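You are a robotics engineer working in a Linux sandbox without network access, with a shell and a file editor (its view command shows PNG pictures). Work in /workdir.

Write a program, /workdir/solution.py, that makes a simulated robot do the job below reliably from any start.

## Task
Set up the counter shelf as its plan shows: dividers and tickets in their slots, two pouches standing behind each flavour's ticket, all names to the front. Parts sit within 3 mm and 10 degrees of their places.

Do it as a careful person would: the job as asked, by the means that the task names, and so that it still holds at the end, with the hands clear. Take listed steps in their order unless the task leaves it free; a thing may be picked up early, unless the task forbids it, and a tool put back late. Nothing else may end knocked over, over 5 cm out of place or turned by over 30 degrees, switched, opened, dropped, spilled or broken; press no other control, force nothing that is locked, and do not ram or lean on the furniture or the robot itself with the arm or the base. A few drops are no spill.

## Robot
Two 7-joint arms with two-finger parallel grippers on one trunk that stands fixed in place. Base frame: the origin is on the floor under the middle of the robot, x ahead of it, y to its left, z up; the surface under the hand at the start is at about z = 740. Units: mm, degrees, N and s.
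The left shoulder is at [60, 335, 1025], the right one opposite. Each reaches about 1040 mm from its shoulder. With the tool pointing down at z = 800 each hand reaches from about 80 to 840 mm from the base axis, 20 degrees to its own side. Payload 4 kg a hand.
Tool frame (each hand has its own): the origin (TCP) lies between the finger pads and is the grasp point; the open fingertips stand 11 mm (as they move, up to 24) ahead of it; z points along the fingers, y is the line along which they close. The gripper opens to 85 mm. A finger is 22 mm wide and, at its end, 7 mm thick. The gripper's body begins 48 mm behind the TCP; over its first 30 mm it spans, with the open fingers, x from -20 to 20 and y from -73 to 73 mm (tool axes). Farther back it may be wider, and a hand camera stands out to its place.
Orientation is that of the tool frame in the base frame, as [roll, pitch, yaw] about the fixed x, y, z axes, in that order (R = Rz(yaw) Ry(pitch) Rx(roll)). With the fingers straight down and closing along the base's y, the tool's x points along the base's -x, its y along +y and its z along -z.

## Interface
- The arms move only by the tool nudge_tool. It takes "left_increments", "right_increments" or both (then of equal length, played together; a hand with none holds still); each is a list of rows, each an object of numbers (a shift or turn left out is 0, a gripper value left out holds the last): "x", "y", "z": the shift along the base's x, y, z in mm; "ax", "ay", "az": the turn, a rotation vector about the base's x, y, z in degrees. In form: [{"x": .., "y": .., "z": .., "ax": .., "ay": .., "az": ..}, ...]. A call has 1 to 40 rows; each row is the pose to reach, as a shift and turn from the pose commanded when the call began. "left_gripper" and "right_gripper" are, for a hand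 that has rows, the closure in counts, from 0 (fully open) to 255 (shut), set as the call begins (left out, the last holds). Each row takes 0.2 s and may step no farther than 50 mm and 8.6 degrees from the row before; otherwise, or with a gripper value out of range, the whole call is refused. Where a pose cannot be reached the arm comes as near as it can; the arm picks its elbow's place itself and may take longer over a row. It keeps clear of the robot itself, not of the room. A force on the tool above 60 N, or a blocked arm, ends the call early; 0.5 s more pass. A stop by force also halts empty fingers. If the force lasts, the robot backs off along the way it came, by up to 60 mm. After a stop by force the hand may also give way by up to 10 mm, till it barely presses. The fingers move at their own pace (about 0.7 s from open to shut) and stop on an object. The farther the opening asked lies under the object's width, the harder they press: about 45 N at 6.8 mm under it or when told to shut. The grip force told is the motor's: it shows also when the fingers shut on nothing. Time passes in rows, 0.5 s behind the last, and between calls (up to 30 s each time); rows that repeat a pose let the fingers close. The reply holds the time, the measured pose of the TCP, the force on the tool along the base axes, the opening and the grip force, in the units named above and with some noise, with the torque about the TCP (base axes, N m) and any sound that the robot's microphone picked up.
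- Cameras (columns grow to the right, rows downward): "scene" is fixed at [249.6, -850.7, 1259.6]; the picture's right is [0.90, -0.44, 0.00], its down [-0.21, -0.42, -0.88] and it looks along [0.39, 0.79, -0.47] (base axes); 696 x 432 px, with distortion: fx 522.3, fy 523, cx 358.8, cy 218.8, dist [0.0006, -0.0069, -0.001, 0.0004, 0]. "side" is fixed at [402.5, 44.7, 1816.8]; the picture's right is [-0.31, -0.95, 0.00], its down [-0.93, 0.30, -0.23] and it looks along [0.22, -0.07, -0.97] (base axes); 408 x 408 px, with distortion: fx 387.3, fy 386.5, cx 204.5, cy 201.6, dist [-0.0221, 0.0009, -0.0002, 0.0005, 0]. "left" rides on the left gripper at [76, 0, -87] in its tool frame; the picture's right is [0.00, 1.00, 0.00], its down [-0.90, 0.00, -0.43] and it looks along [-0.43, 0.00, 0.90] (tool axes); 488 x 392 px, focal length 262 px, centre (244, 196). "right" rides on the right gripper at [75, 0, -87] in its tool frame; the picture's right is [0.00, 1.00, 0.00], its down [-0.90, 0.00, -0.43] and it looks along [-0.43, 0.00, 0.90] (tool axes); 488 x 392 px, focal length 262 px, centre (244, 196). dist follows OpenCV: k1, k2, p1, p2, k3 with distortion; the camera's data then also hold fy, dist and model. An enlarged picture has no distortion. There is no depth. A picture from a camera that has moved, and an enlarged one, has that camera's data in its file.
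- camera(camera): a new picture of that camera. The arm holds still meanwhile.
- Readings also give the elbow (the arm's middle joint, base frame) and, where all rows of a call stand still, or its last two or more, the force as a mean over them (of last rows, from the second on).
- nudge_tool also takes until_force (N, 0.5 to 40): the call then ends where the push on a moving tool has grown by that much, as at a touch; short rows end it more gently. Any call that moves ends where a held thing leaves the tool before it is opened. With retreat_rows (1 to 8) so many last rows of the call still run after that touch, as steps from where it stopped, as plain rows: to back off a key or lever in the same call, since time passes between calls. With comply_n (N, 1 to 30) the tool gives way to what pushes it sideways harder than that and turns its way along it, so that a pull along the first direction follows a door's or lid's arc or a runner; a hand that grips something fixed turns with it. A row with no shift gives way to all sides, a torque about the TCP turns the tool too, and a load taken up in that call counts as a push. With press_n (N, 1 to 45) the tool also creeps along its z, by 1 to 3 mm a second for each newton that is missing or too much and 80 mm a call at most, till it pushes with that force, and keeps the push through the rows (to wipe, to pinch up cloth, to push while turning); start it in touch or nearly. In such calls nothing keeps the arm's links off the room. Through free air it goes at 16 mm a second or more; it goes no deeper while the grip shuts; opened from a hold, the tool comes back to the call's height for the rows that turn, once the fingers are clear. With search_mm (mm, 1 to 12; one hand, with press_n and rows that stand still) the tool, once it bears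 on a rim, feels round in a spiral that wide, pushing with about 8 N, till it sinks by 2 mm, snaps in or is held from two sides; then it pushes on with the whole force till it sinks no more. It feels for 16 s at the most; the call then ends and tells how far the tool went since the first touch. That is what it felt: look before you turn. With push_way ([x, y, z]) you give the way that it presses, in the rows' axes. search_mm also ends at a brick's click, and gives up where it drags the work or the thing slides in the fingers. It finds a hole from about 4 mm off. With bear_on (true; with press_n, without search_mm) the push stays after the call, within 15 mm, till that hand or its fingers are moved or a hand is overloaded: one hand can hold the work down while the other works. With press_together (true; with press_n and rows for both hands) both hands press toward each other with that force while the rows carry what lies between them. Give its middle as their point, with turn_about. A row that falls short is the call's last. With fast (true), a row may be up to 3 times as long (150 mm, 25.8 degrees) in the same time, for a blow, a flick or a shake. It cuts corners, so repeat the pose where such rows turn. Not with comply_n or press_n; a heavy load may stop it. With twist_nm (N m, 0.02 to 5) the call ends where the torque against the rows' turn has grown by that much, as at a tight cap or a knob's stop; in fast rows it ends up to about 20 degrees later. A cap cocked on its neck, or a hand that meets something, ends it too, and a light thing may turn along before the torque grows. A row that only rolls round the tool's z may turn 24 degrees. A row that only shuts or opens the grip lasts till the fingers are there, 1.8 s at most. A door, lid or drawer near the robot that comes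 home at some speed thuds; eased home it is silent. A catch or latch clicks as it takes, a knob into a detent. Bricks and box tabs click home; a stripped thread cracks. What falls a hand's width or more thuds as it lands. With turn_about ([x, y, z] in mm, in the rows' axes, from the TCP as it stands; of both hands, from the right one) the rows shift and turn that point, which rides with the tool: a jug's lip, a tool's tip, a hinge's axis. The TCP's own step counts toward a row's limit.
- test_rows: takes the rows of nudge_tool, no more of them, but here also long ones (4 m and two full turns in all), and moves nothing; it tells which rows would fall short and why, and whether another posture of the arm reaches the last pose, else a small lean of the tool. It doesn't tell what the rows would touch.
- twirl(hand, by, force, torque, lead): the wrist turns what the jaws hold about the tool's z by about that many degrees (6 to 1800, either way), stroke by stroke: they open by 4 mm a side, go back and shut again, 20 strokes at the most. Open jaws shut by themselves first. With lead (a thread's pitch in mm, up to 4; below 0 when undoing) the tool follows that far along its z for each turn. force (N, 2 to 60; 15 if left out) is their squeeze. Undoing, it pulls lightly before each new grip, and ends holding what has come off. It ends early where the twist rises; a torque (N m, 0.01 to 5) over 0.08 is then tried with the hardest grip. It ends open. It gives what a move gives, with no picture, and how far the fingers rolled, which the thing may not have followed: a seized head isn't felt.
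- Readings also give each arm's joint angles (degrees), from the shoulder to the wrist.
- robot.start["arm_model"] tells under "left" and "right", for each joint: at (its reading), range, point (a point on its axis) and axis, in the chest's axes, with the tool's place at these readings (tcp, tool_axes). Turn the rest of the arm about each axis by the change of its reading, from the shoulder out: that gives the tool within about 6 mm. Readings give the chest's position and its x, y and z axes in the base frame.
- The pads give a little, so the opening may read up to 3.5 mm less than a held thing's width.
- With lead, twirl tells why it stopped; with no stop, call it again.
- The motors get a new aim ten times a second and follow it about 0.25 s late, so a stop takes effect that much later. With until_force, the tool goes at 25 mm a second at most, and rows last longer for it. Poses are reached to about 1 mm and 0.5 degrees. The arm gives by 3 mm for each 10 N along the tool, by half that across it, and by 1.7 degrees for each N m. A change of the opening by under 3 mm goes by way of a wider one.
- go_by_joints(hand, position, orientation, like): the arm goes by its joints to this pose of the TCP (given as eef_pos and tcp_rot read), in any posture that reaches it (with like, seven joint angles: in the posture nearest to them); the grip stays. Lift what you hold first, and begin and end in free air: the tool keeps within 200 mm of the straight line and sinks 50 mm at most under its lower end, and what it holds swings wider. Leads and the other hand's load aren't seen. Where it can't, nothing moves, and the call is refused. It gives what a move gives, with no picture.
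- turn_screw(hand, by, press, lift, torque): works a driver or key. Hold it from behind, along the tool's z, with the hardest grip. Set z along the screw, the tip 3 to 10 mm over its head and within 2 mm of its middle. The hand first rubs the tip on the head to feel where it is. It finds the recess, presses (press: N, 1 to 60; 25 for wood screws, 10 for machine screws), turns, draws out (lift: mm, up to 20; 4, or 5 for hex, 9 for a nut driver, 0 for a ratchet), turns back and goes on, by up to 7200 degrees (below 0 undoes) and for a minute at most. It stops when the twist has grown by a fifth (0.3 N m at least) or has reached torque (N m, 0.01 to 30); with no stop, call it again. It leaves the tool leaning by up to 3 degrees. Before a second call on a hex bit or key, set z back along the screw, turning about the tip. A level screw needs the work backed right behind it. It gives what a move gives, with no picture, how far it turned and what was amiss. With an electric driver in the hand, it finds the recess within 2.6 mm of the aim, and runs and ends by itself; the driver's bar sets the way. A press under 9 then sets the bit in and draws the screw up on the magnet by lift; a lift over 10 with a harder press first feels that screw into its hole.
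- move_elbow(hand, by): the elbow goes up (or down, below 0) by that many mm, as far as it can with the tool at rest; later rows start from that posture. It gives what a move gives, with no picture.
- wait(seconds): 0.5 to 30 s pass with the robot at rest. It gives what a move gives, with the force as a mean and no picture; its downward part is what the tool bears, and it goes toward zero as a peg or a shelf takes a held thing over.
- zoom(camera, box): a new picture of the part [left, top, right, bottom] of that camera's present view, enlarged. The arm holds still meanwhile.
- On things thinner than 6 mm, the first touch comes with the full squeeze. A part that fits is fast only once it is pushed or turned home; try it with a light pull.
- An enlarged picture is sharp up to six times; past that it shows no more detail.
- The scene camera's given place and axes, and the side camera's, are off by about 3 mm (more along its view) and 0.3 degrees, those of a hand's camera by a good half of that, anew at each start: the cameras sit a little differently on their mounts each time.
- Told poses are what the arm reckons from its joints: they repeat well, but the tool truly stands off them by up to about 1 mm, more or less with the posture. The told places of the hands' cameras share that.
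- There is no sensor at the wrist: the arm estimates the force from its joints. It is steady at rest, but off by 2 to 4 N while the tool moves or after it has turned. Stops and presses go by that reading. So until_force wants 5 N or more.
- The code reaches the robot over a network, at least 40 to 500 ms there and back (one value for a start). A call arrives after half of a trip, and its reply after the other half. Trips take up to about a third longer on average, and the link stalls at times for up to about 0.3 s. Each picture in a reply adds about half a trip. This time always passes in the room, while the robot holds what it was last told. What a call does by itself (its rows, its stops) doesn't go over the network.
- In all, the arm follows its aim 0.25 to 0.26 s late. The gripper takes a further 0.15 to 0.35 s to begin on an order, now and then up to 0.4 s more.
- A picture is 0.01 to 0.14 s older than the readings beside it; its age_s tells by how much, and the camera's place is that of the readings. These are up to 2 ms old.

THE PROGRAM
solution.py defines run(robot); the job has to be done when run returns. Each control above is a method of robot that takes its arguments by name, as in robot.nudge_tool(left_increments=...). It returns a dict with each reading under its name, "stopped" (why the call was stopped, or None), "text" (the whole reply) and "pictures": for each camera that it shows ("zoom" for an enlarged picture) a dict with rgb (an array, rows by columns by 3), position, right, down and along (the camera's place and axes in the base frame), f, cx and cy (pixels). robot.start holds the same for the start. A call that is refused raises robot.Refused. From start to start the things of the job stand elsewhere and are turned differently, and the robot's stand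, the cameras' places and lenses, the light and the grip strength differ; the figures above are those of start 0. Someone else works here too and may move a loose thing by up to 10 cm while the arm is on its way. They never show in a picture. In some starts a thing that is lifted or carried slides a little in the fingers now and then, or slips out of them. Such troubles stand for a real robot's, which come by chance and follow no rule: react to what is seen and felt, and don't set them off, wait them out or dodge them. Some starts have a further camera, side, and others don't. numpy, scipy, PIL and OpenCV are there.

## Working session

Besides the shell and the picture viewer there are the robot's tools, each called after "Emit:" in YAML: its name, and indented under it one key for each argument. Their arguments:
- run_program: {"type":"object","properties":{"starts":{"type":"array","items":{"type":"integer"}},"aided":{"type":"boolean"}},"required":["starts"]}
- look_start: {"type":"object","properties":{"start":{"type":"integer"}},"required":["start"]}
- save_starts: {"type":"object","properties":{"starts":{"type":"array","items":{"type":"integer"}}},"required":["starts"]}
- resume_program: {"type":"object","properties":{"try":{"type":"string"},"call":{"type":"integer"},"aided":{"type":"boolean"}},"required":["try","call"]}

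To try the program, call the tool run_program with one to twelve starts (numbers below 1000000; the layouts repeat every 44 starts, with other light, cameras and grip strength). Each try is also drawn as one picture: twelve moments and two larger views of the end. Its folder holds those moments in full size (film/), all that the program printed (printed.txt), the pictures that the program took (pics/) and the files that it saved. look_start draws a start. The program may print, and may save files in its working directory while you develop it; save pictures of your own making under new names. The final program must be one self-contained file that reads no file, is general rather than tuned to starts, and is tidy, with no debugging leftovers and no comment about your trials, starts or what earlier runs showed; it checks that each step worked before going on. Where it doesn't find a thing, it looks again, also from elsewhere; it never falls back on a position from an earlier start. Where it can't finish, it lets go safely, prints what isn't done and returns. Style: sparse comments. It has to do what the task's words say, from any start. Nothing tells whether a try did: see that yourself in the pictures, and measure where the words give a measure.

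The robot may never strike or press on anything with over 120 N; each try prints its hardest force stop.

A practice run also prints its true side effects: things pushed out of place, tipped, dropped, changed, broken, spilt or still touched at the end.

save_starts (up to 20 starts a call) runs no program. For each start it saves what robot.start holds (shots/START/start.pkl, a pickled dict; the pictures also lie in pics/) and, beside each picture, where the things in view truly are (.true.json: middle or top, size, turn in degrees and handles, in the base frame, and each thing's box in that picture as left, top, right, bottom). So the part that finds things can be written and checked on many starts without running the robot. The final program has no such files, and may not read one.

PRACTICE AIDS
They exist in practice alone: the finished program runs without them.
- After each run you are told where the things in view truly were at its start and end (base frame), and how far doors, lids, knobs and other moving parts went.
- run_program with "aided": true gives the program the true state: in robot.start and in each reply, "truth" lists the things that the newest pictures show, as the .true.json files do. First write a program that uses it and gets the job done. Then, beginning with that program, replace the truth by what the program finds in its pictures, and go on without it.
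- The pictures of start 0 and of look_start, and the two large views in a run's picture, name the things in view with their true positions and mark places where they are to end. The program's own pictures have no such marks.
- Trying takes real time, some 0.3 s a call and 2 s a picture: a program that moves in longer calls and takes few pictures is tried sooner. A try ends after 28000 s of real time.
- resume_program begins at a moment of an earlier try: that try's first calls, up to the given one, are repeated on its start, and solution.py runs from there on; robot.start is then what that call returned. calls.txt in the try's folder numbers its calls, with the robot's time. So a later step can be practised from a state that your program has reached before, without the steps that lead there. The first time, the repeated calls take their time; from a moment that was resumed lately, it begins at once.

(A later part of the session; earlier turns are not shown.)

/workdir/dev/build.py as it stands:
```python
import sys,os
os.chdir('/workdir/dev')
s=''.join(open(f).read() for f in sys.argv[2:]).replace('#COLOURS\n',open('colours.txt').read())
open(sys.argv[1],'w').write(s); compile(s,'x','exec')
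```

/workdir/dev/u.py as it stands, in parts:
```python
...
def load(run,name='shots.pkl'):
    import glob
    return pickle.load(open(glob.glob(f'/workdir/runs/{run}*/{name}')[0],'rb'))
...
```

```bash
cd /workdir/dev && cat e2.py v.py u.py t1.py fing2.py; ls /workdir /workdir/runs /workdir/runs/* | head -80
```

```text
PINCH=0;SPANZ=85
class Rig:
    def __init__(s,robot):
        s.robot=robot;s.reading=robot.start;s.arms={h:Arm(s,h) for h in('left','right')}
    def call(s,name,**kw):
        s.reading=r=getattr(s.robot,name)(**kw)
        h='left' if 'left_increments' in kw else 'right'
        extra=[l for l in r['text'].split('\n') if not l.startswith(('left_','right_','chest','clock'))and 'joints allow' not in l]
        print('  ',r['clock'],h[0],r[h+'_eef_pos'],'q',np.round(r[h+'_joint angles']).astype(int),'F',r[h+'_force'],'w',r[h+'_gripper_width'],r[h+'_gripper_force'],r['stopped'],*extra)
def tpose(t):
    c=shift(*t['centre'])@turn('z',t['yaw']+(90 if 'divider' in t['name'] else 0))
    if t['tilt']>45: c=c@turn('x',t['tilt']*np.sign(t['yaw']))
    return c@shift(z=-t['size'][2]/2)
def run(robot):
    g=Rig(robot); L,R=g.arms['left'],g.arms['right']
    th=robot.start['truth']
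    def get(n,f=lambda t:True): return tpose([t for t in th if n in t['name'] and f(t)][0])
    def tell(n,cam='scene'):
        r=robot.camera(camera=cam); print('TRUTH',[(t['centre'],t['yaw'],t['tilt']) for t in r['truth'] if n in t['name']])
    F=get('frame'); F[2,3]=740
    for a in(L,R): a.go(shift(400,a.side*400,1100)@turn('y',-20)@FORWARD)
    for row in ({'x':30},{},{},{'x':1},{},{},{'x':-1},{},{'z':.5},{'z':.5},{'z':.5},{'z':-.5},{'z':-.5},{'z':-.5},{},{'y':.5},{'y':.5},{'y':.5},{'y':-.5},{'y':-.5},{'y':-.5}):
        print(row,end=''); g.call('nudge_tool',right_increments=[row])
    def best(a,gr,S,G):
        c=[(x.cost+max(a.strain(np.array([S@x.tool,G@x.tool,shift(z=60)@G@x.tool,shift(z=60)@S@x.tool,S@x.tool@shift(z=-50)]))),i) for i,x in enumerate(gr)]
        return min(c)
    def move(a,gr,S,G,n,squeeze=0,up=60,force=8):
        c,i=best(a,gr,S,G); x=gr[i]; print('==',n,'cost',c,'width',x.width,'appr',x.tool[:3,2].round(2),'goal',G[:3,3])
        P,Q=S@x.tool,G@x.tool; A=P@shift(z=-50); B=Q@shift(z=-50)
        a.set_opening(x.opening); a.go(placed(A,[min(A[0,3],560),A[1,3],950]),A); a.go(P,mm=10,until_force=10)
        a.set_opening(0 if x.width<10 else x.width-squeeze); tell(n,a.name)
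        a.go(shift(z=up)@P,mm=15); tell(n,a.name)
        a.go(placed(P,[min(P[0,3],560),P[1,3],P[2,3]+up+20]),placed(Q,[min(Q[0,3],560),Q[1,3],Q[2,3]+up+20]),shift(z=up)@Q,shift(z=22)@Q,mm=30); tell(n,a.name)
        print(a.follow([shift(z=-1)@Q],mm=3,until_force=force)); tell(n,a.name)
        a.set_opening(x.opening); a.go(B,mm=15); tell(n,a.name); a.go(placed(B,[min(B[0,3],560),B[1,3],950]),shift(400,a.side*400,1100)@turn('y',-20)@FORWARD)
    D=Plate(102,'white',False);K=Plate(60,'blue',True);PO=Pouch(FLAVOURS['aloo sev'])
    pinch=[x for x in PO.grasps if x.width<10]; span=[x for x in PO.grasps if x.width>10]
    move(L,span,get('ratlami sev pouch',lambda t:t['tilt']<45),F@shift(-45,BACK_CELL_Y,14),'ratlami sev pouch',4,80,6)
    S=get('aloo sev pouch',lambda t:t['tilt']<45)
    move(R,pinch,S,shift(380,-420,740)@turn('z',-90),'aloo sev pouch',4,60,6)
    S=get('ratlami sev pouch',lambda t:t['tilt']>45)
    sp=[x for x in span if (S@x.tool)[2,2]<-.75]
    c,G=min([(best(R,sp,S,G)[0],k) for k in range(0,360,15) for G in [shift(380,-100,740)@turn('z',k)]]); G=shift(380,-100,740)@turn('z',G)
    move(R,sp,S,G,'ratlami sev pouch',4,80,6)
import subprocess,sys,json,glob,time
subprocess.run([sys.executable,'/workdir/dev/build.py','lib.py','p1_geom.py','p2_shapes.py','p3_vision.py'],check=True)
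from u import *
from lib import *
np.set_printoptions(precision=2,suppress=True,linewidth=170)
def camT(p):
    T=shift(*p['position']);T[:3,:3]=Rotation.from_matrix(np.c_[p['right'],p['down'],p['along']]).as_matrix();return T
def tpose(t):
    c=shift(*t['centre'])@turn('z',t['yaw']+(90 if 'divider' in t['name'] else 0))
    if t['tilt']>45: c=c@turn('x',t['tilt']*np.sign(t['yaw']))
    c=c@shift(z=-t['size'][2]/2)
    if 'frame' in t['name']: c[2,3]=740
    return c
def draw(v,items,cover=Boxes(),sc=1,im=None):
    if im is None: im=cv2.resize(np.clip(v.rgb[...,::-1]*1.15,0,255).astype('u1'),None,fx=sc,fy=sc,interpolation=cv2.INTER_CUBIC)
    for sh,T,col in items:
        ch=v.visible_outline(sh,T,cover)
        for u in (v.project(apply(T,sh.outline.points[ch]))[0]+.5)*sc-.5: cv2.circle(im,tuple((u*16).round().astype(int)),14,col,-1,cv2.LINE_AA,4)
    return im
def gain_of(p): return WOOD/np.median(p['rgb'][:90].reshape(-1,3),0).astype('f')
import sys,pickle,cv2,numpy as np
sys.path.insert(0,'/workdir/tmp')
from mont import mont
def load(run,name='shots.pkl'):
    import glob
    return pickle.load(open(glob.glob(f'/workdir/runs/{run}*/{name}')[0],'rb'))
def bgr(p): return np.ascontiguousarray(p['rgb'][...,::-1])
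def proj(p,P):
    q=(np.asarray(P,float)-p['position'])@np.c_[p['right'],p['down'],p['along']]
    return q[...,:2]/q[...,2:]*p['f']+[p['cx'],p['cy']]
def ortho(p,o,a,b,ra,rb,s,grid=10,gain=1.0):
    A,B=np.meshgrid(np.arange(ra[0],ra[1],1/s),np.arange(rb[0],rb[1],1/s))
    uv=(proj(p,np.array(o)+A[...,None]*np.array(a)+B[...,None]*np.array(b))-.5).astype('f')
    im=cv2.remap(bgr(p),uv[...,0],uv[...,1],cv2.INTER_CUBIC); im=np.clip(im*gain,0,255).astype(np.uint8)
    if grid:
        for x in range(int(np.ceil(ra[0]/grid))*grid,int(ra[1]),grid):
            cv2.putText(im,str(x),(int((x-ra[0])*s)-8,12),0,.38,(0,255,255))
            for y in range(int(np.ceil(rb[0]/grid))*grid,int(rb[1]),grid):
                cv2.drawMarker(im,(int((x-ra[0])*s),int((y-rb[0])*s)),(0,0,255),0,5)
        for y in range(int(np.ceil(rb[0]/grid))*grid,int(rb[1]),grid): cv2.putText(im,str(y),(0,int((y-rb[0])*s)+4),0,.38,(0,255,255))
    return im
from v import *
st,S=pickle.load(open('../tmp/cal004.pkl','rb'))
g=gain_of(st['pictures']['right'])
def V(p): return View(p,camT(p),g,hand_boxes(p['w']['right']).at(p['T']['right']).grown(1),0)
ims=[]
for t in st['truth']:
    if 'pouch' in t['name'] and t['centre'][1]<0:
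        sh=Pouch(FLAVOURS[t['name'][6:-6]]); vs=[V(p) for p in S if p['tag']==t['name']]
        t0=time.time();f=fit_outline(vs,sh,tpose(t),Boxes(),(20,20,3,2,2,20)); print(t['name'],step_between(tpose(t)@shift(z=52),f.pose@shift(z=52)),f.support,f.count,time.time()-t0)
        ims+=[draw(v,[(sh,f.pose,(0,255,0))]) for v in vs[:3]]
mont('../tmp/a.png',ims,4)
from u import *
from base0 import *
from scipy.optimize import least_squares, minimize
from scipy.ndimage import map_coordinates
def camT(p): return pose(p['position'],Rot.from_matrix(np.c_[p['right'],p['down'],p['along']]).as_matrix())
def pr(p,M,P):
    q=apply(inv(M),P); return q[...,:2]/q[...,2:]*p['f']+[p['cx']-.5,p['cy']-.5]
def strip(g):
    yi,yo,z0,z1=g;P=[];N=[];K=[]
    for s in(-1,1):
        for z in np.linspace(z0+2,z1-3,12): P.append([11,s*yi,z]);N.append([0,-s,0]);K.append(0)
        for z in np.linspace(z0+2,z1-12,9): P.append([11,s*yo,z]);N.append([0,s,0]);K.append(1)
        for y in np.linspace(yi+1.2,yo-1.2,4): P.append([11,s*y,z0]);N.append([0,0,-1]);K.append(2)
        for y in np.linspace(yi+1.2,yo-1.2,4): P.append([11,s*y,z1]);N.append([0,0,1]);K.append(3)
    return np.array(P),np.array(N,float),np.array(K)
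def samp(im,uv): return cv2.remap(im,uv[...,0].astype('f').reshape(len(uv),-1),uv[...,1].astype('f').reshape(len(uv),-1),cv2.INTER_LINEAR).reshape(uv.shape[:-1]+im.shape[2:])
def delta(x): return pose(x[:3],Rot.from_rotvec(x[3:6],degrees=True).as_matrix())
def measure(p,M0,g):
    P,N,K=strip(g); im=cv2.GaussianBlur(p['rgb'].astype('f'),(0,0),.7); L=np.log(im.mean(2)+10)
    G=np.mgrid[-7:7.1:.6,-7:7.1:.6,-12:12.1:1.5].reshape(3,-1).T; D=G@M0[:3,:3].T
    k=K<3
    sc=np.clip(samp(L,pr(p,M0,(P-N*.8)[k][None]-D[:,None]))-samp(L,pr(p,M0,(P+N*.8)[k][None]-D[:,None])),-1,.8).sum(1)
    M=M0@pose(G[sc.argmax()])
    s=np.linspace(-1.6,1.6,65); prof=samp(im,pr(p,M,P[:,None]+s[None,:,None]*N[:,None]))
    gr=np.linalg.norm(prof[:,8:]-prof[:,:-8],axis=2)
    gr=np.where((K<3)[:,None],(prof[:,:-8]-prof[:,8:]).sum(2),gr)
    w=np.clip(gr-.6*gr.max(1,keepdims=True),0,None)+1e-9; off=(w*s[4:-4]).sum(1)/w.sum(1)
    return pr(p,M,P+off[:,None]*N)
def resid(p,M,g,uv):
    P,N,K=strip(g); d=np.c_[(uv-[p['cx']-.5,p['cy']-.5])/p['f'],np.ones(len(uv))]@M[:3,:3].T
    X=M[:3,3]+d*((11-M[0,3])/d[:,:1]); return ((X-P)*N).sum(1)
def calib(ps,gs,M0):
    uvs=[measure(p,M0,g) for p,g in zip(ps,gs)]
    o=least_squares(lambda x:np.r_[np.concatenate([resid(p,M0@delta(x),g,uv) for p,g,uv in zip(ps,gs,uvs)])/.15,x/[20,20,40,.02,.02,.5]],np.zeros(6),loss='soft_l1')
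    K=strip(gs[0])[2]
    return o.x,[[np.median(resid(p,M0@delta(o.x),g,uv)[K==k]) for k in range(4)] for p,g,uv in zip(ps,gs,uvs)]
GO=[44.2,49.4,-26.3,8.7];GC=[.8,6,-12.8,22.2]
if __name__=='__main__':
    X=[];R=[];A=[]
    for s in range(32):
        d=pickle.load(open(f'../shots/{s}/start.pkl','rb'))
        for h in('left','right'):
            p=d['pictures'][h]; M0=inv(pose(d[h+'_eef_pos'],rot('xyz',d[h+'_tcp_rot'])))@camT(p)
            x,r=calib([p],[GO],M0);X.append(x);R.append(r[0]);A.append(np.r_[(M0@delta(x))[:3,3],M0[:3,3]])
    print('x',np.mean(X,0).round(2),np.std(X,0).round(2),'res',np.median(R,0).round(2),np.std(R,0).round(2),np.mean(A,0).round(2),np.corrcoef(np.array(A).T)[[0,1,2],[3,4,5]])
    st,S=load('004')
    for a,b in((1,7),(9,15)):
        p=S[a];M0=inv(p['T'][p['cam']])@camT(p)
        for ps,gs in(([S[a-1]],[GO]),([p],[GO]),([p,S[b]],[GO,GC])):
            x,r=calib(ps,gs,M0);print(x.round(2),np.round(r,2))
/workdir:
dev
pics
runs
shots
solution.py
start0
tmp

/workdir/runs:
003_start0
004_start4
005_start4
006_start4

/workdir/runs/003_start0:
calls.txt
film
film.png
pics
printed.txt
solution.py

/workdir/runs/004_start4:
calls.txt
film
film.png
pics
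printed.txt
shots.pkl
solution.py

/workdir/runs/005_start4:
calls.txt
film
film.png
pics
printed.txt
solution.py

/workdir/runs/006_start4:
calls.txt
film
film.png
pics
printed.txt
solution.py
```

View /workdir/start0/pics/000_scene.png

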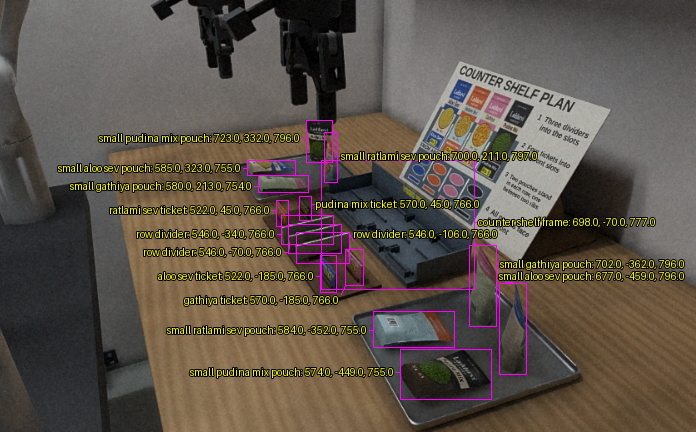

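View /workdir/tmp/a.png

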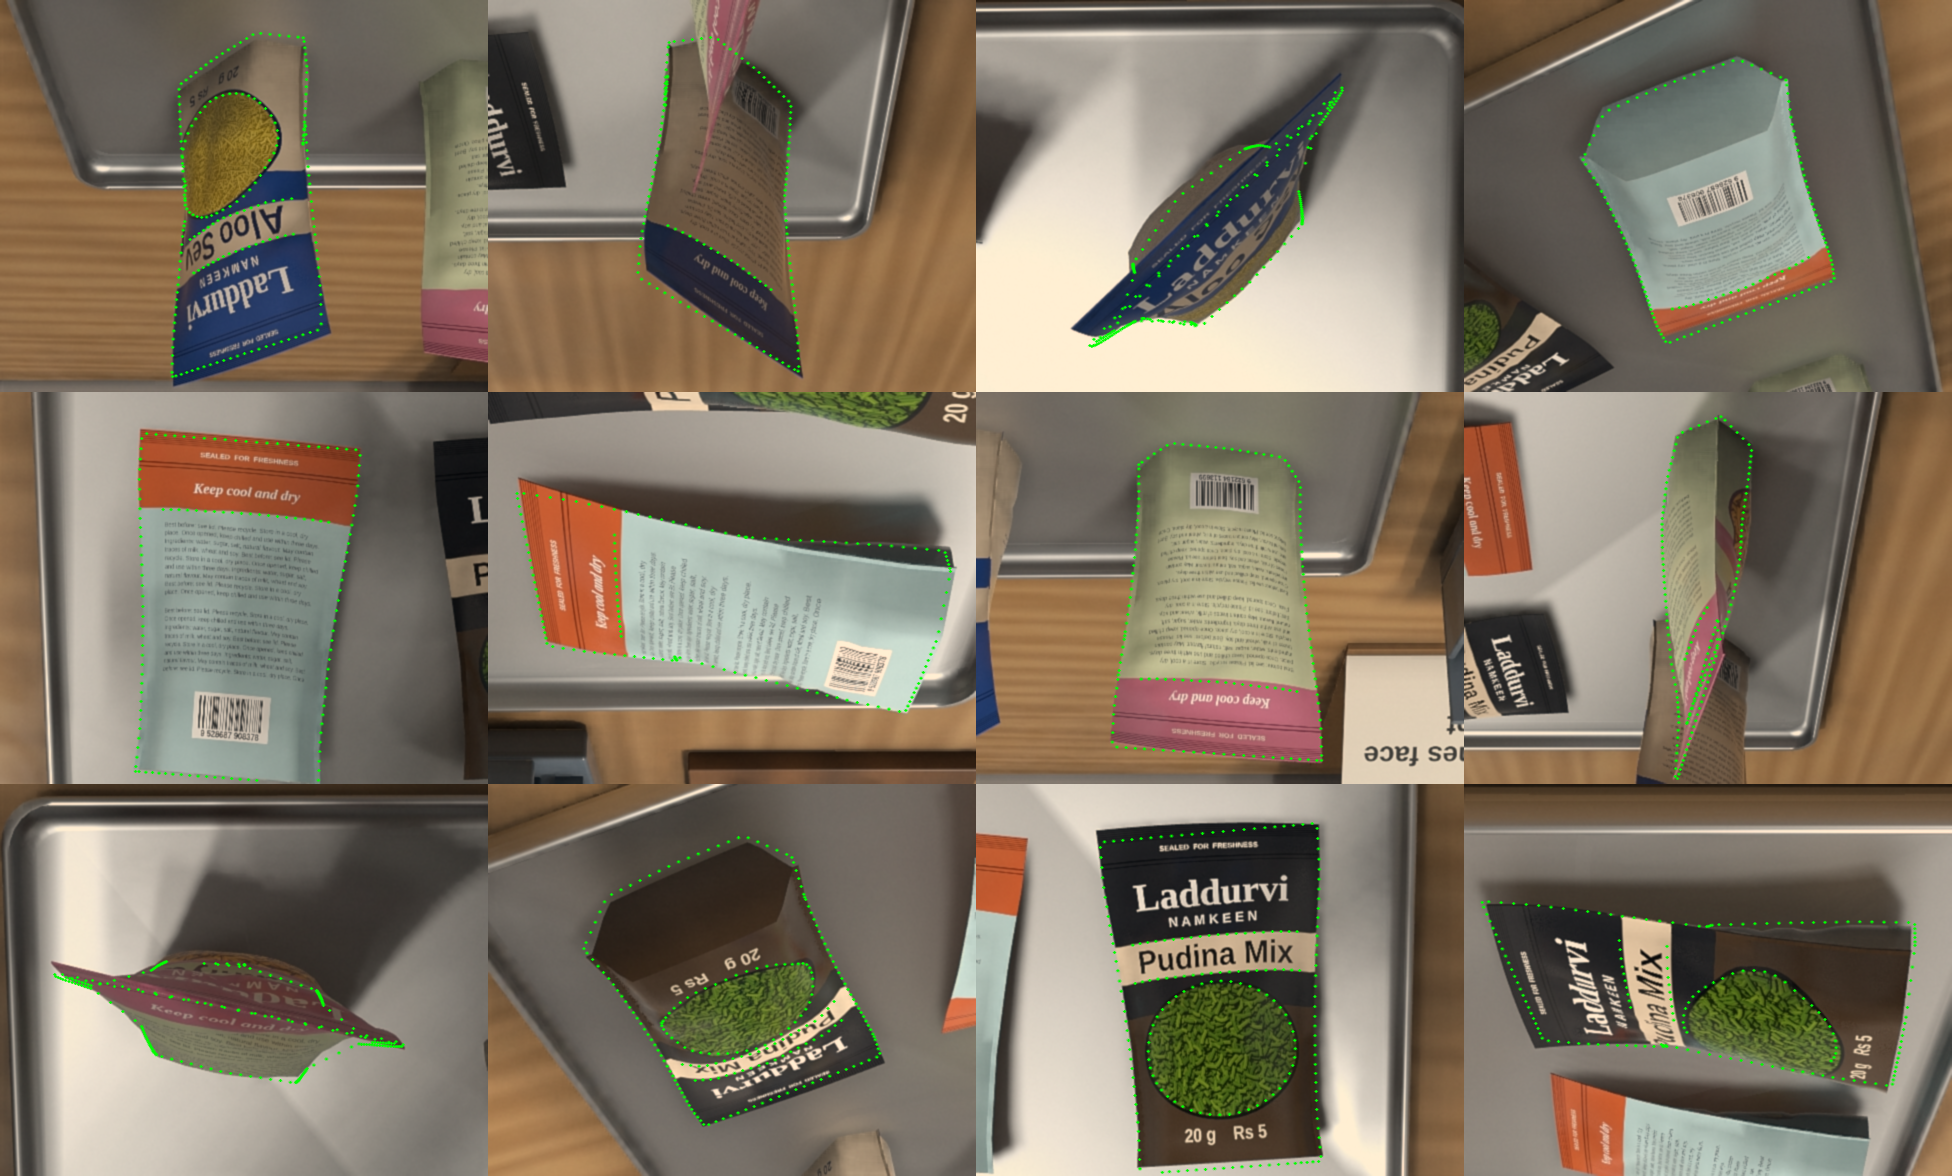

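```bash
cd /workdir; cat tmp/mont.py; cat dev/e1.py; python3 -c "
import pickle,numpy as np
d=pickle.load(open('shots/0/start.pkl','rb'));print(d.keys());print({k:{a:b for a,b in v.items() if a!='rgb'} for k,v in d['pictures'].items()})
print(d['arm_model'])
for s in range(32):
    d=pickle.load(open(f'shots/{s}/start.pkl','rb'));p=d['pictures']['scene'];print(s,np.round(p['position']),np.round(p['along'],2),p['rgb'].shape,round(p['f']),'side' in d['pictures'],d['pictures']['left']['rgb'].shape,round(d['pictures']['left']['f']),d['chest position'],d['left_eef_pos'],d['right_eef_pos'])
"; cat shots/0/pics/000_scene.true.json | head -c 1500
```

```text
import sys,cv2,numpy as np
def mont(out,ims,cols=2,scale=1.0):
    ims=[cv2.imread(i) if isinstance(i,str) else i for i in ims]
    if scale!=1: ims=[cv2.resize(i,None,fx=scale,fy=scale,interpolation=cv2.INTER_CUBIC if scale>1 else cv2.INTER_AREA) for i in ims]
    H=max(i.shape[0] for i in ims);W=max(i.shape[1] for i in ims)
    rows=(len(ims)+cols-1)//cols
    o=np.zeros((rows*H,cols*W,3),np.uint8)
    for k,i in enumerate(ims): o[k//cols*H:k//cols*H+i.shape[0],k%cols*W:k%cols*W+i.shape[1]]=i
    cv2.imwrite(out,o)
if __name__=='__main__':
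    mont(sys.argv[1],sys.argv[4:],int(sys.argv[2]),float(sys.argv[3]))
def run(robot):
    g=Rig(robot); t0=time.time()
    th=robot.start['truth']; print(type(th), th[0] if isinstance(th,list) else list(th))
    F=np.array([t for t in th if 'frame' in t['name']][0]['centre']); F[2]=755
    for h in('left','right'):
        for c in (0,80,160,255):
            g.grip(h,c); g.shot(h,tag='fing'); g.shot(h,[84,180,404,392] if c<160 else [164,200,324,330],tag='fingz')
        g.grip(h,0)
    g.go('left',pose([380,380,1050],DOWN))
    h='right'
    for R,d in ((rot('y',10)@DOWN,270),(rot('y',-35)@DOWN,270),(rot('x',-25)@rot('z',-90)@DOWN,260),(rot('x',40)@rot('z',-90)@DOWN,260),(rot('y',-15)@rot('z',180)@DOWN,260),(rot('y',15)@rot('z',180)@DOWN,220)):
        c=F+[0,-88,0]
        g.go(h,g.aim(h,c,d,R),hold=3); g.shot(h,tag='frame')
        g.zoom(h,boxpts(c,[130,200,30]),'frame')
        g.zoom(h,boxpts(c+[-45,-20,0],[40,90,15]),'frame')
        g.zoom(h,boxpts(c+[45,0,0],[40,60,15]),'frame')
    for t in th:
        if 'pouch' in t['name'] and t['centre'][1]<F[1]:
            c=np.array(t['centre'])
            for R in ((rot('y',-50)@DOWN,rot('x',-35)@rot('z',-90)@DOWN,rot('y',-15)@rot('z',180)@DOWN,rot('x',45)@rot('z',90)@DOWN) if t['tilt']<40 else (rot('y',-40)@DOWN,rot('y',-15)@rot('z',180)@DOWN,rot('x',45)@rot('z',90)@DOWN)):
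                g.go(h,g.aim(h,c,290,R),hold=3); g.zoom(h,boxpts(c,[70,70,105] if t['tilt']<40 else [110,70,30]),t['name'],pad=0)
    g.go('left',pose([480,100,900],DOWN))
    g.go('right',g.aim('right',[480,100,990],380,rot('x',60)@rot('z',90)@DOWN),hold=3)
    for R in (DOWN,rot('z',90)@DOWN):
        g.go('left',pose([480,100,900],R))
        for c in (0,255):
            g.grip('left',c); g.shot('right',tag='hand'); g.zoom('right',boxpts([480,100,950],[160,0,150]),'hand')
    print(robot.test_rows(right_increments=[{'x':100},{'x':500}]))
    print(robot.test_rows(right_increments=[{'x':10}]))
    g.save(); print(time.time()-t0)
dict_keys(['stopped', 'text', 'clock', 'left_eef_pos', 'left_tcp_rot', 'left_force', 'left_torque', 'left_gripper_width', 'left_gripper_force', 'left_joint angles', 'left_elbow', 'right_eef_pos', 'right_tcp_rot', 'right_force', 'right_torque', 'right_gripper_width', 'right_gripper_force', 'right_joint angles', 'right_elbow', 'chest position', 'chest axes', 'pictures', 'arm_model'])
{'scene': {'position': array([ 249.6, -850.7, 1259.6]), 'right': array([ 0.898 , -0.4399,  0.    ]), 'down': array([-0.2081, -0.4247, -0.8811]), 'along': array([ 0.3876,  0.7912, -0.473 ]), 'f': 522.3, 'cx': 358.8, 'cy': 218.8, 'fy': 523.0, 'dist': array([ 0.0006, -0.0069, -0.001 ,  0.0004,  0.    ]), 'model': 'radial', 'age_s': 0.091}, 'right': {'position': array([ 403.6, -258.2, 1162.2]), 'right': array([ 1.e-03,  1.e+00, -4.e-04]), 'down': array([ 9.013e-01, -6.000e-04,  4.333e-01]), 'along': array([ 4.333e-01, -8.000e-04, -9.013e-01]), 'f': 261.8, 'cx': 244.0, 'cy': 196.0, 'age_s': 0.032}, 'left': {'position': array([ 371. ,  108.2, 1140.7]), 'right': array([ 3.0e-04,  1.0e+00, -2.3e-03]), 'down': array([9.024e-01, 7.000e-04, 4.308e-01]), 'along': array([ 0.4308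, -0.0022, -0.9024]), 'f': 261.8, 'cx': 244.0, 'cy': 196.0, 'age_s': 0.046}, 'side': {'position': array([ 402.5,   44.7, 1816.8]), 'right': array([-0.3055, -0.9522,  0.    ]), 'down': array([-0.9262,  0.2972, -0.2321]), 'along': array([ 0.221 , -0.0709, -0.9727]), 'f': 387.3, 'cx': 204.5, 'cy': 201.6, 'fy': 386.5, 'dist': array([-0.0221,  0.0009, -0.0002,  0.0005,  0.    ]), 'model': 'radial', 'age_s': 0.093}}
{'left': {'at': [2.78, 24.03, -41.23, 80.87, 15.72, 80.84, 136.04], 'range': [[-175.0, 175.0], [-126.0, 126.0], [-175.0, 175.0], [2.0, 145.0], [-175.0, 175.0], [-117.0, 117.0], [-175.0, 175.0]], 'point': [[60.0, 330.0, -128.4], [60.3, 335.4, 0.0], [146.2, 337.6, 192.1], [227.7, 328.8, 386.0], [371.6, 181.2, 354.9], [446.8, 108.4, 338.2], [446.8, 107.9, 170.8]], 'axis': [[0.0, 0.0, -1.0], [0.0486, 0.9988, 0.0], [0.4068, -0.0198, 0.9133], [0.6378, 0.7219, -0.2685], [0.7103, -0.6861, -0.1574], [0.6946, 0.7194, -0.001], [0.0007, -0.002, -1.0]], 'slides': [False, False, False, False, False, False, False], 'tcp': [446.8, 107.7, 28.7], 'tool_axes': [[-1.0, 0.0007, -0.0007], [0.0007, 1.0, -0.002], [0.0007, -0.002, -1.0]]}, 'right': {'at': [-33.52, 31.35, -73.43, 81.24, 30.06, 88.91, 142.08], 'range': [[-175.0, 175.0], [-126.0, 126.0], [-175.0, 175.0], [2.0, 145.0], [-175.0, 175.0], [-117.0, 117.0], [-175.0, 175.0]], 'point': [[60.0, -330.0, -128.4], [57.0, -334.5, 0.0], [144.8, -400.2, 179.7], [232.7, -456.3, 362.5], [393.9, -324.1, 362.3], [477.5, -259.0, 360.5], [478.0, -258.9, 193.1]], 'axis': [[0.0, 0.0, 1.0], [0.5522, 0.8337, 0.0], [-0.4337, 0.2872, -0.854], [-0.525, 0.6898, 0.4986], [-0.7898, -0.6131, 0.0165], [-0.6132, 0.7899, -0.0025], [-0.0035, 0.0005, 1.0]], 'slides': [False, False, False, False, False, False, False], 'tcp': [478.5, -259.0, 51.0], 'tool_axes': [[-1.0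, 0.0017, -0.0035], [0.0017, 1.0, -0.0005], [0.0035, -0.0005, -1.0]]}}
0 [ 250. -851. 1260.] [ 0.39  0.79 -0.47] (432, 696, 3) 522 True (392, 488, 3) 262 [0.1, 0.1, 1024.8] [446.7, 107.9, 1053.5] [478.6, -258.8, 1075.9]
1 [  158. -1282.  1183.] [ 0.31  0.91 -0.26] (432, 696, 3) 598 True (392, 488, 3) 262 [0.2, 0.0, 1024.8] [454.6, 69.3, 1054.3] [443.1, -315.5, 1057.4]
2 [ 150. -768. 1172.] [ 0.52  0.77 -0.37] (432, 696, 3) 545 True (392, 488, 3) 262 [-0.0, -0.1, 1024.8] [440.0, 132.8, 1048.2] [485.1, -244.8, 995.0]
3 [ -49. -808. 1075.] [ 0.7   0.67 -0.25] (432, 696, 3) 598 True (392, 488, 3) 262 [-0.1, 0.0, 1024.8] [453.1, 79.8, 1047.1] [498.9, -337.1, 1025.2]
4 [ 184. -775. 1136.] [ 0.42  0.84 -0.34] (432, 696, 3) 584 True (392, 488, 3) 262 [0.1, 0.2, 1024.8] [507.7, 194.6, 1001.1] [514.9, -172.4, 1014.8]
5 [  173. -1124.  1392.] [ 0.34  0.83 -0.43] (432, 696, 3) 598 True (392, 488, 3) 262 [-0.0, 0.1, 1024.9] [512.6, 181.2, 1028.7] [495.6, -224.3, 1058.8]
6 [ 375. -789. 1114.] [ 0.17  0.93 -0.34] (432, 696, 3) 598 True (392, 488, 3) 262 [-0.1, 0.1, 1024.7] [464.4, 282.2, 1067.5] [514.0, -176.2, 1020.6]
7 [ 201. -836. 1250.] [ 0.44  0.77 -0.46] (432, 696, 3) 531 True (392, 488, 3) 262 [0.1, -0.1, 1024.7] [443.3, 122.3, 1091.7] [416.2, -195.4, 1086.1]
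8 [   91. -1221.  1214.] [ 0.46  0.84 -0.29] (432, 696, 3) 598 True (392, 488, 3) 262 [-0.1, 0.1, 1024.7] [444.8, 116.6, 1058.0] [541.6, -316.3, 995.1]
9 [ 136. -721. 1070.] [ 0.49  0.84 -0.25] (432, 696, 3) 597 True (392, 488, 3) 262 [0.0, -0.3, 1024.7] [474.6, 335.4, 1002.9] [449.9, -95.2, 1034.4]
10 [  268. -1116.  1437.] [ 0.29  0.83 -0.47] (432, 696, 3) 598 True (392, 488, 3) 262 [0.0, 0.1, 1024.9] [500.1, 211.9, 1007.4] [492.9, -229.6, 1020.0]
11 [  198. -1074.  1120.] [ 0.37  0.91 -0.2 ] (432, 696, 3) 598 True (392, 488, 3) 262 [0.1, -0.0, 1024.7] [454.0, 299.0, 1050.5] [506.4, -197.5, 992.8]
12 [  90. -744. 1178.] [ 0.59  0.72 -0.37] (432, 696, 3) 572 True (392, 488, 3) 262 [0.1, -0.1, 1024.8] [503.8, 203.2, 1041.1] [537.3, -323.2, 993.3]
13 [ -123. -1020.  1172.] [ 0.57  0.78 -0.25] (432, 696, 3) 598 True (392, 488, 3) 262 [0.0, -0.1, 1024.8] [506.5, 197.7, 1027.2] [506.0, -197.0, 1038.8]
14 [ 272. -923. 1069.] [ 0.32  0.91 -0.25] (432, 696, 3) 574 True (392, 488, 3) 262 [-0.1, -0.1, 1024.7] [447.3, 107.4, 1072.2] [418.1, -191.5, 1076.2]
15 [ 187. -758. 1210.] [ 0.53  0.74 -0.42] (432, 696, 3) 534 True (392, 488, 3) 262 [-0.1, -0.0, 1025.0] [491.1, 233.0, 1028.8] [486.0, -243.4, 1027.3]
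16 [  -57. -1036.  1328.] [ 0.59  0.72 -0.37] (432, 696, 3) 598 True (392, 488, 3) 262 [0.0, -0.1, 1024.7] [529.6, 120.9, 989.7] [478.3, -257.4, 1055.5]
17 [ 166. -727. 1238.] [ 0.55  0.71 -0.43] (432, 696, 3) 560 True (392, 488, 3) 262 [0.0, -0.0, 1024.9] [487.6, 240.4, 1042.3] [487.8, -237.8, 1041.3]
18 [ 246. -898. 1066.] [ 0.48  0.84 -0.26] (432, 696, 3) 598 True (392, 488, 3) 262 [0.1, 0.1, 1024.8] [507.1, 194.9, 1001.1] [531.8, -349.1, 1018.9]
19 [  70. -666. 1196.] [ 0.59  0.71 -0.39] (432, 696, 3) 579 True (392, 488, 3) 262 [-0.0, -0.1, 1024.8] [452.2, 302.5, 1064.8] [524.6, -140.0, 1002.3]
20 [  -49. -1473.  1526.] [ 0.39  0.83 -0.4 ] (432, 696, 3) 598 True (392, 488, 3) 262 [-0.1, -0.1, 1024.9] [509.2, 190.1, 985.8] [575.8, -374.1, 984.6]
21 [ 247. -829. 1146.] [ 0.4   0.85 -0.35] (432, 696, 3) 543 True (392, 488, 3) 262 [-0.1, 0.1, 1024.7] [414.0, 199.9, 1078.2] [505.9, -197.1, 1049.7]
22 [ 263. -816. 1277.] [ 0.38  0.79 -0.48] (432, 696, 3) 540 True (392, 488, 3) 262 [-0.2, 0.1, 1025.0] [491.9, 231.1, 1032.5] [466.2, -279.8, 1064.5]
23 [   14. -1097.  1288.] [ 0.48  0.81 -0.34] (432, 696, 3) 598 True (392, 488, 3) 262 [-0.0, 0.3, 1024.8] [495.3, 224.4, 1063.6] [485.0, -245.3, 1044.5]
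24 [ 190. -899. 1089.] [ 0.42  0.87 -0.27] (432, 696, 3) 575 True (392, 488, 3) 262 [-0.1, 0.3, 1024.8] [452.2, 83.8, 1089.9] [485.8, -244.3, 1055.7]
25 [ 229. -826. 1201.] [ 0.41  0.82 -0.4 ] (432, 696, 3) 546 True (392, 488, 3) 262 [0.2, 0.0, 1024.8] [431.8, 158.3, 1073.6] [479.5, -254.9, 1010.4]
26 [   92. -1048.  1333.] [ 0.4   0.83 -0.39] (432, 696, 3) 598 True (392, 488, 3) 262 [0.0, -0.1, 1024.8] [500.5, 212.3, 1059.8] [522.3, -147.5, 1015.0]
27 [ 347. -846. 1240.] [ 0.27  0.85 -0.46] (432, 696, 3) 517 True (392, 488, 3) 262 [0.1, 0.1, 1024.6] [433.3, 153.7, 1051.5] [472.8, -268.3, 1021.1]
28 [   35. -1040.  1421.] [ 0.46  0.77 -0.45] (432, 696, 3) 598 True (392, 488, 3) 262 [0.1, -0.0, 1024.9] [513.0, 180.1, 1000.2] [509.7, -188.0, 990.8]
29 [ -306. -1307.  1176.] [ 0.57  0.8  -0.18] (432, 696, 3) 598 True (392, 488, 3) 262 [-0.1, 0.0, 1024.7] [484.2, 246.0, 1023.9] [439.0, -136.3, 1061.4]
30 [ 284. -810. 1250.] [ 0.34  0.82 -0.47] (432, 696, 3) 517 True (392, 488, 3) 262 [0.1, 0.0, 1024.9] [501.8, 206.4, 998.8] [511.9, -183.7, 1030.4]
31 [ 238. -775. 1255.] [ 0.41  0.78 -0.47] (432, 696, 3) 526 True (392, 488, 3) 262 [0.0, -0.1, 1024.8] [500.6, 211.2, 1054.8] [473.1, -267.5, 1000.4]
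{"time_s": 0.0, "things": [{"name": "counter shelf frame", "centre": [698.0, -70.0, 777.0], "size": [366.0, 128.0, 75.0], "yaw": -90.0, "tilt": 0, "foot_top_z": [740.0, 815.0], "box": [321, 160, 474, 289]}, {"name": "row divider", "centre": [546.0, -34.0, 766.0], "size": [3.0, 102.0, 36.0], "yaw": -90.0, "tilt": 0, "foot_top_z": [748.0, 784.0], "box": [281, 215, 333, 244]}, {"name": "row divider", "centre": [546.0, -70.0, 766.0], "size": [3.0, 102.0, 36.0], "yaw": -90.0, "tilt": 0, "foot_top_z": [748.0, 784.0], "box": [288, 224, 341, 253]}, {"name": "row divider", "centre": [546.0, -106.0, 766.0], "size": [3.0, 102.0, 36.0], "yaw": -90.0, "tilt": 0, "foot_top_z": [748.0, 784.0], "box": [296, 232, 349, 263]}, {"name": "aloo sev ticket", "centre": [522.0, -185.0, 766.0], "size": [60.0, 3.0, 36.0], "yaw": -90.0, "tilt": 0, "foot_top_z": [748.0, 784.0], "box": [320, 255, 336, 292]}, {"name": "small aloo sev pouch", "centre": [585.0, 323.0, 755.0], "size": [68.0, 29.0, 105.0], "yaw": -88.0, "tilt": 98, "foot_top_z": [732.0, 777.0], "box": [247, 160, 295, 175]}, {"name": "small aloo sev pouch", "centre": [677.0, -459.0, 796.0], "size": [68.0, 29.0, 105.0], "yaw": 60.0, "tilt": 0, "foot_top_z": [744.0, 849.0], "box": [499, 283, 526, 374]}, {"name": "ratlami sev ticket", "centre": [522.0, 45.0, 766.0], "size": [60.0, 3.0, 36.0], "yaw": -90.0, "tilt": 0, "foot_top_z": [748.0, 784.0], "box": [276, 200, 288, 226]}, {"name": "small ratlami sev pouch", "centre": [584.0, -352.0, 755.0], "s
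```

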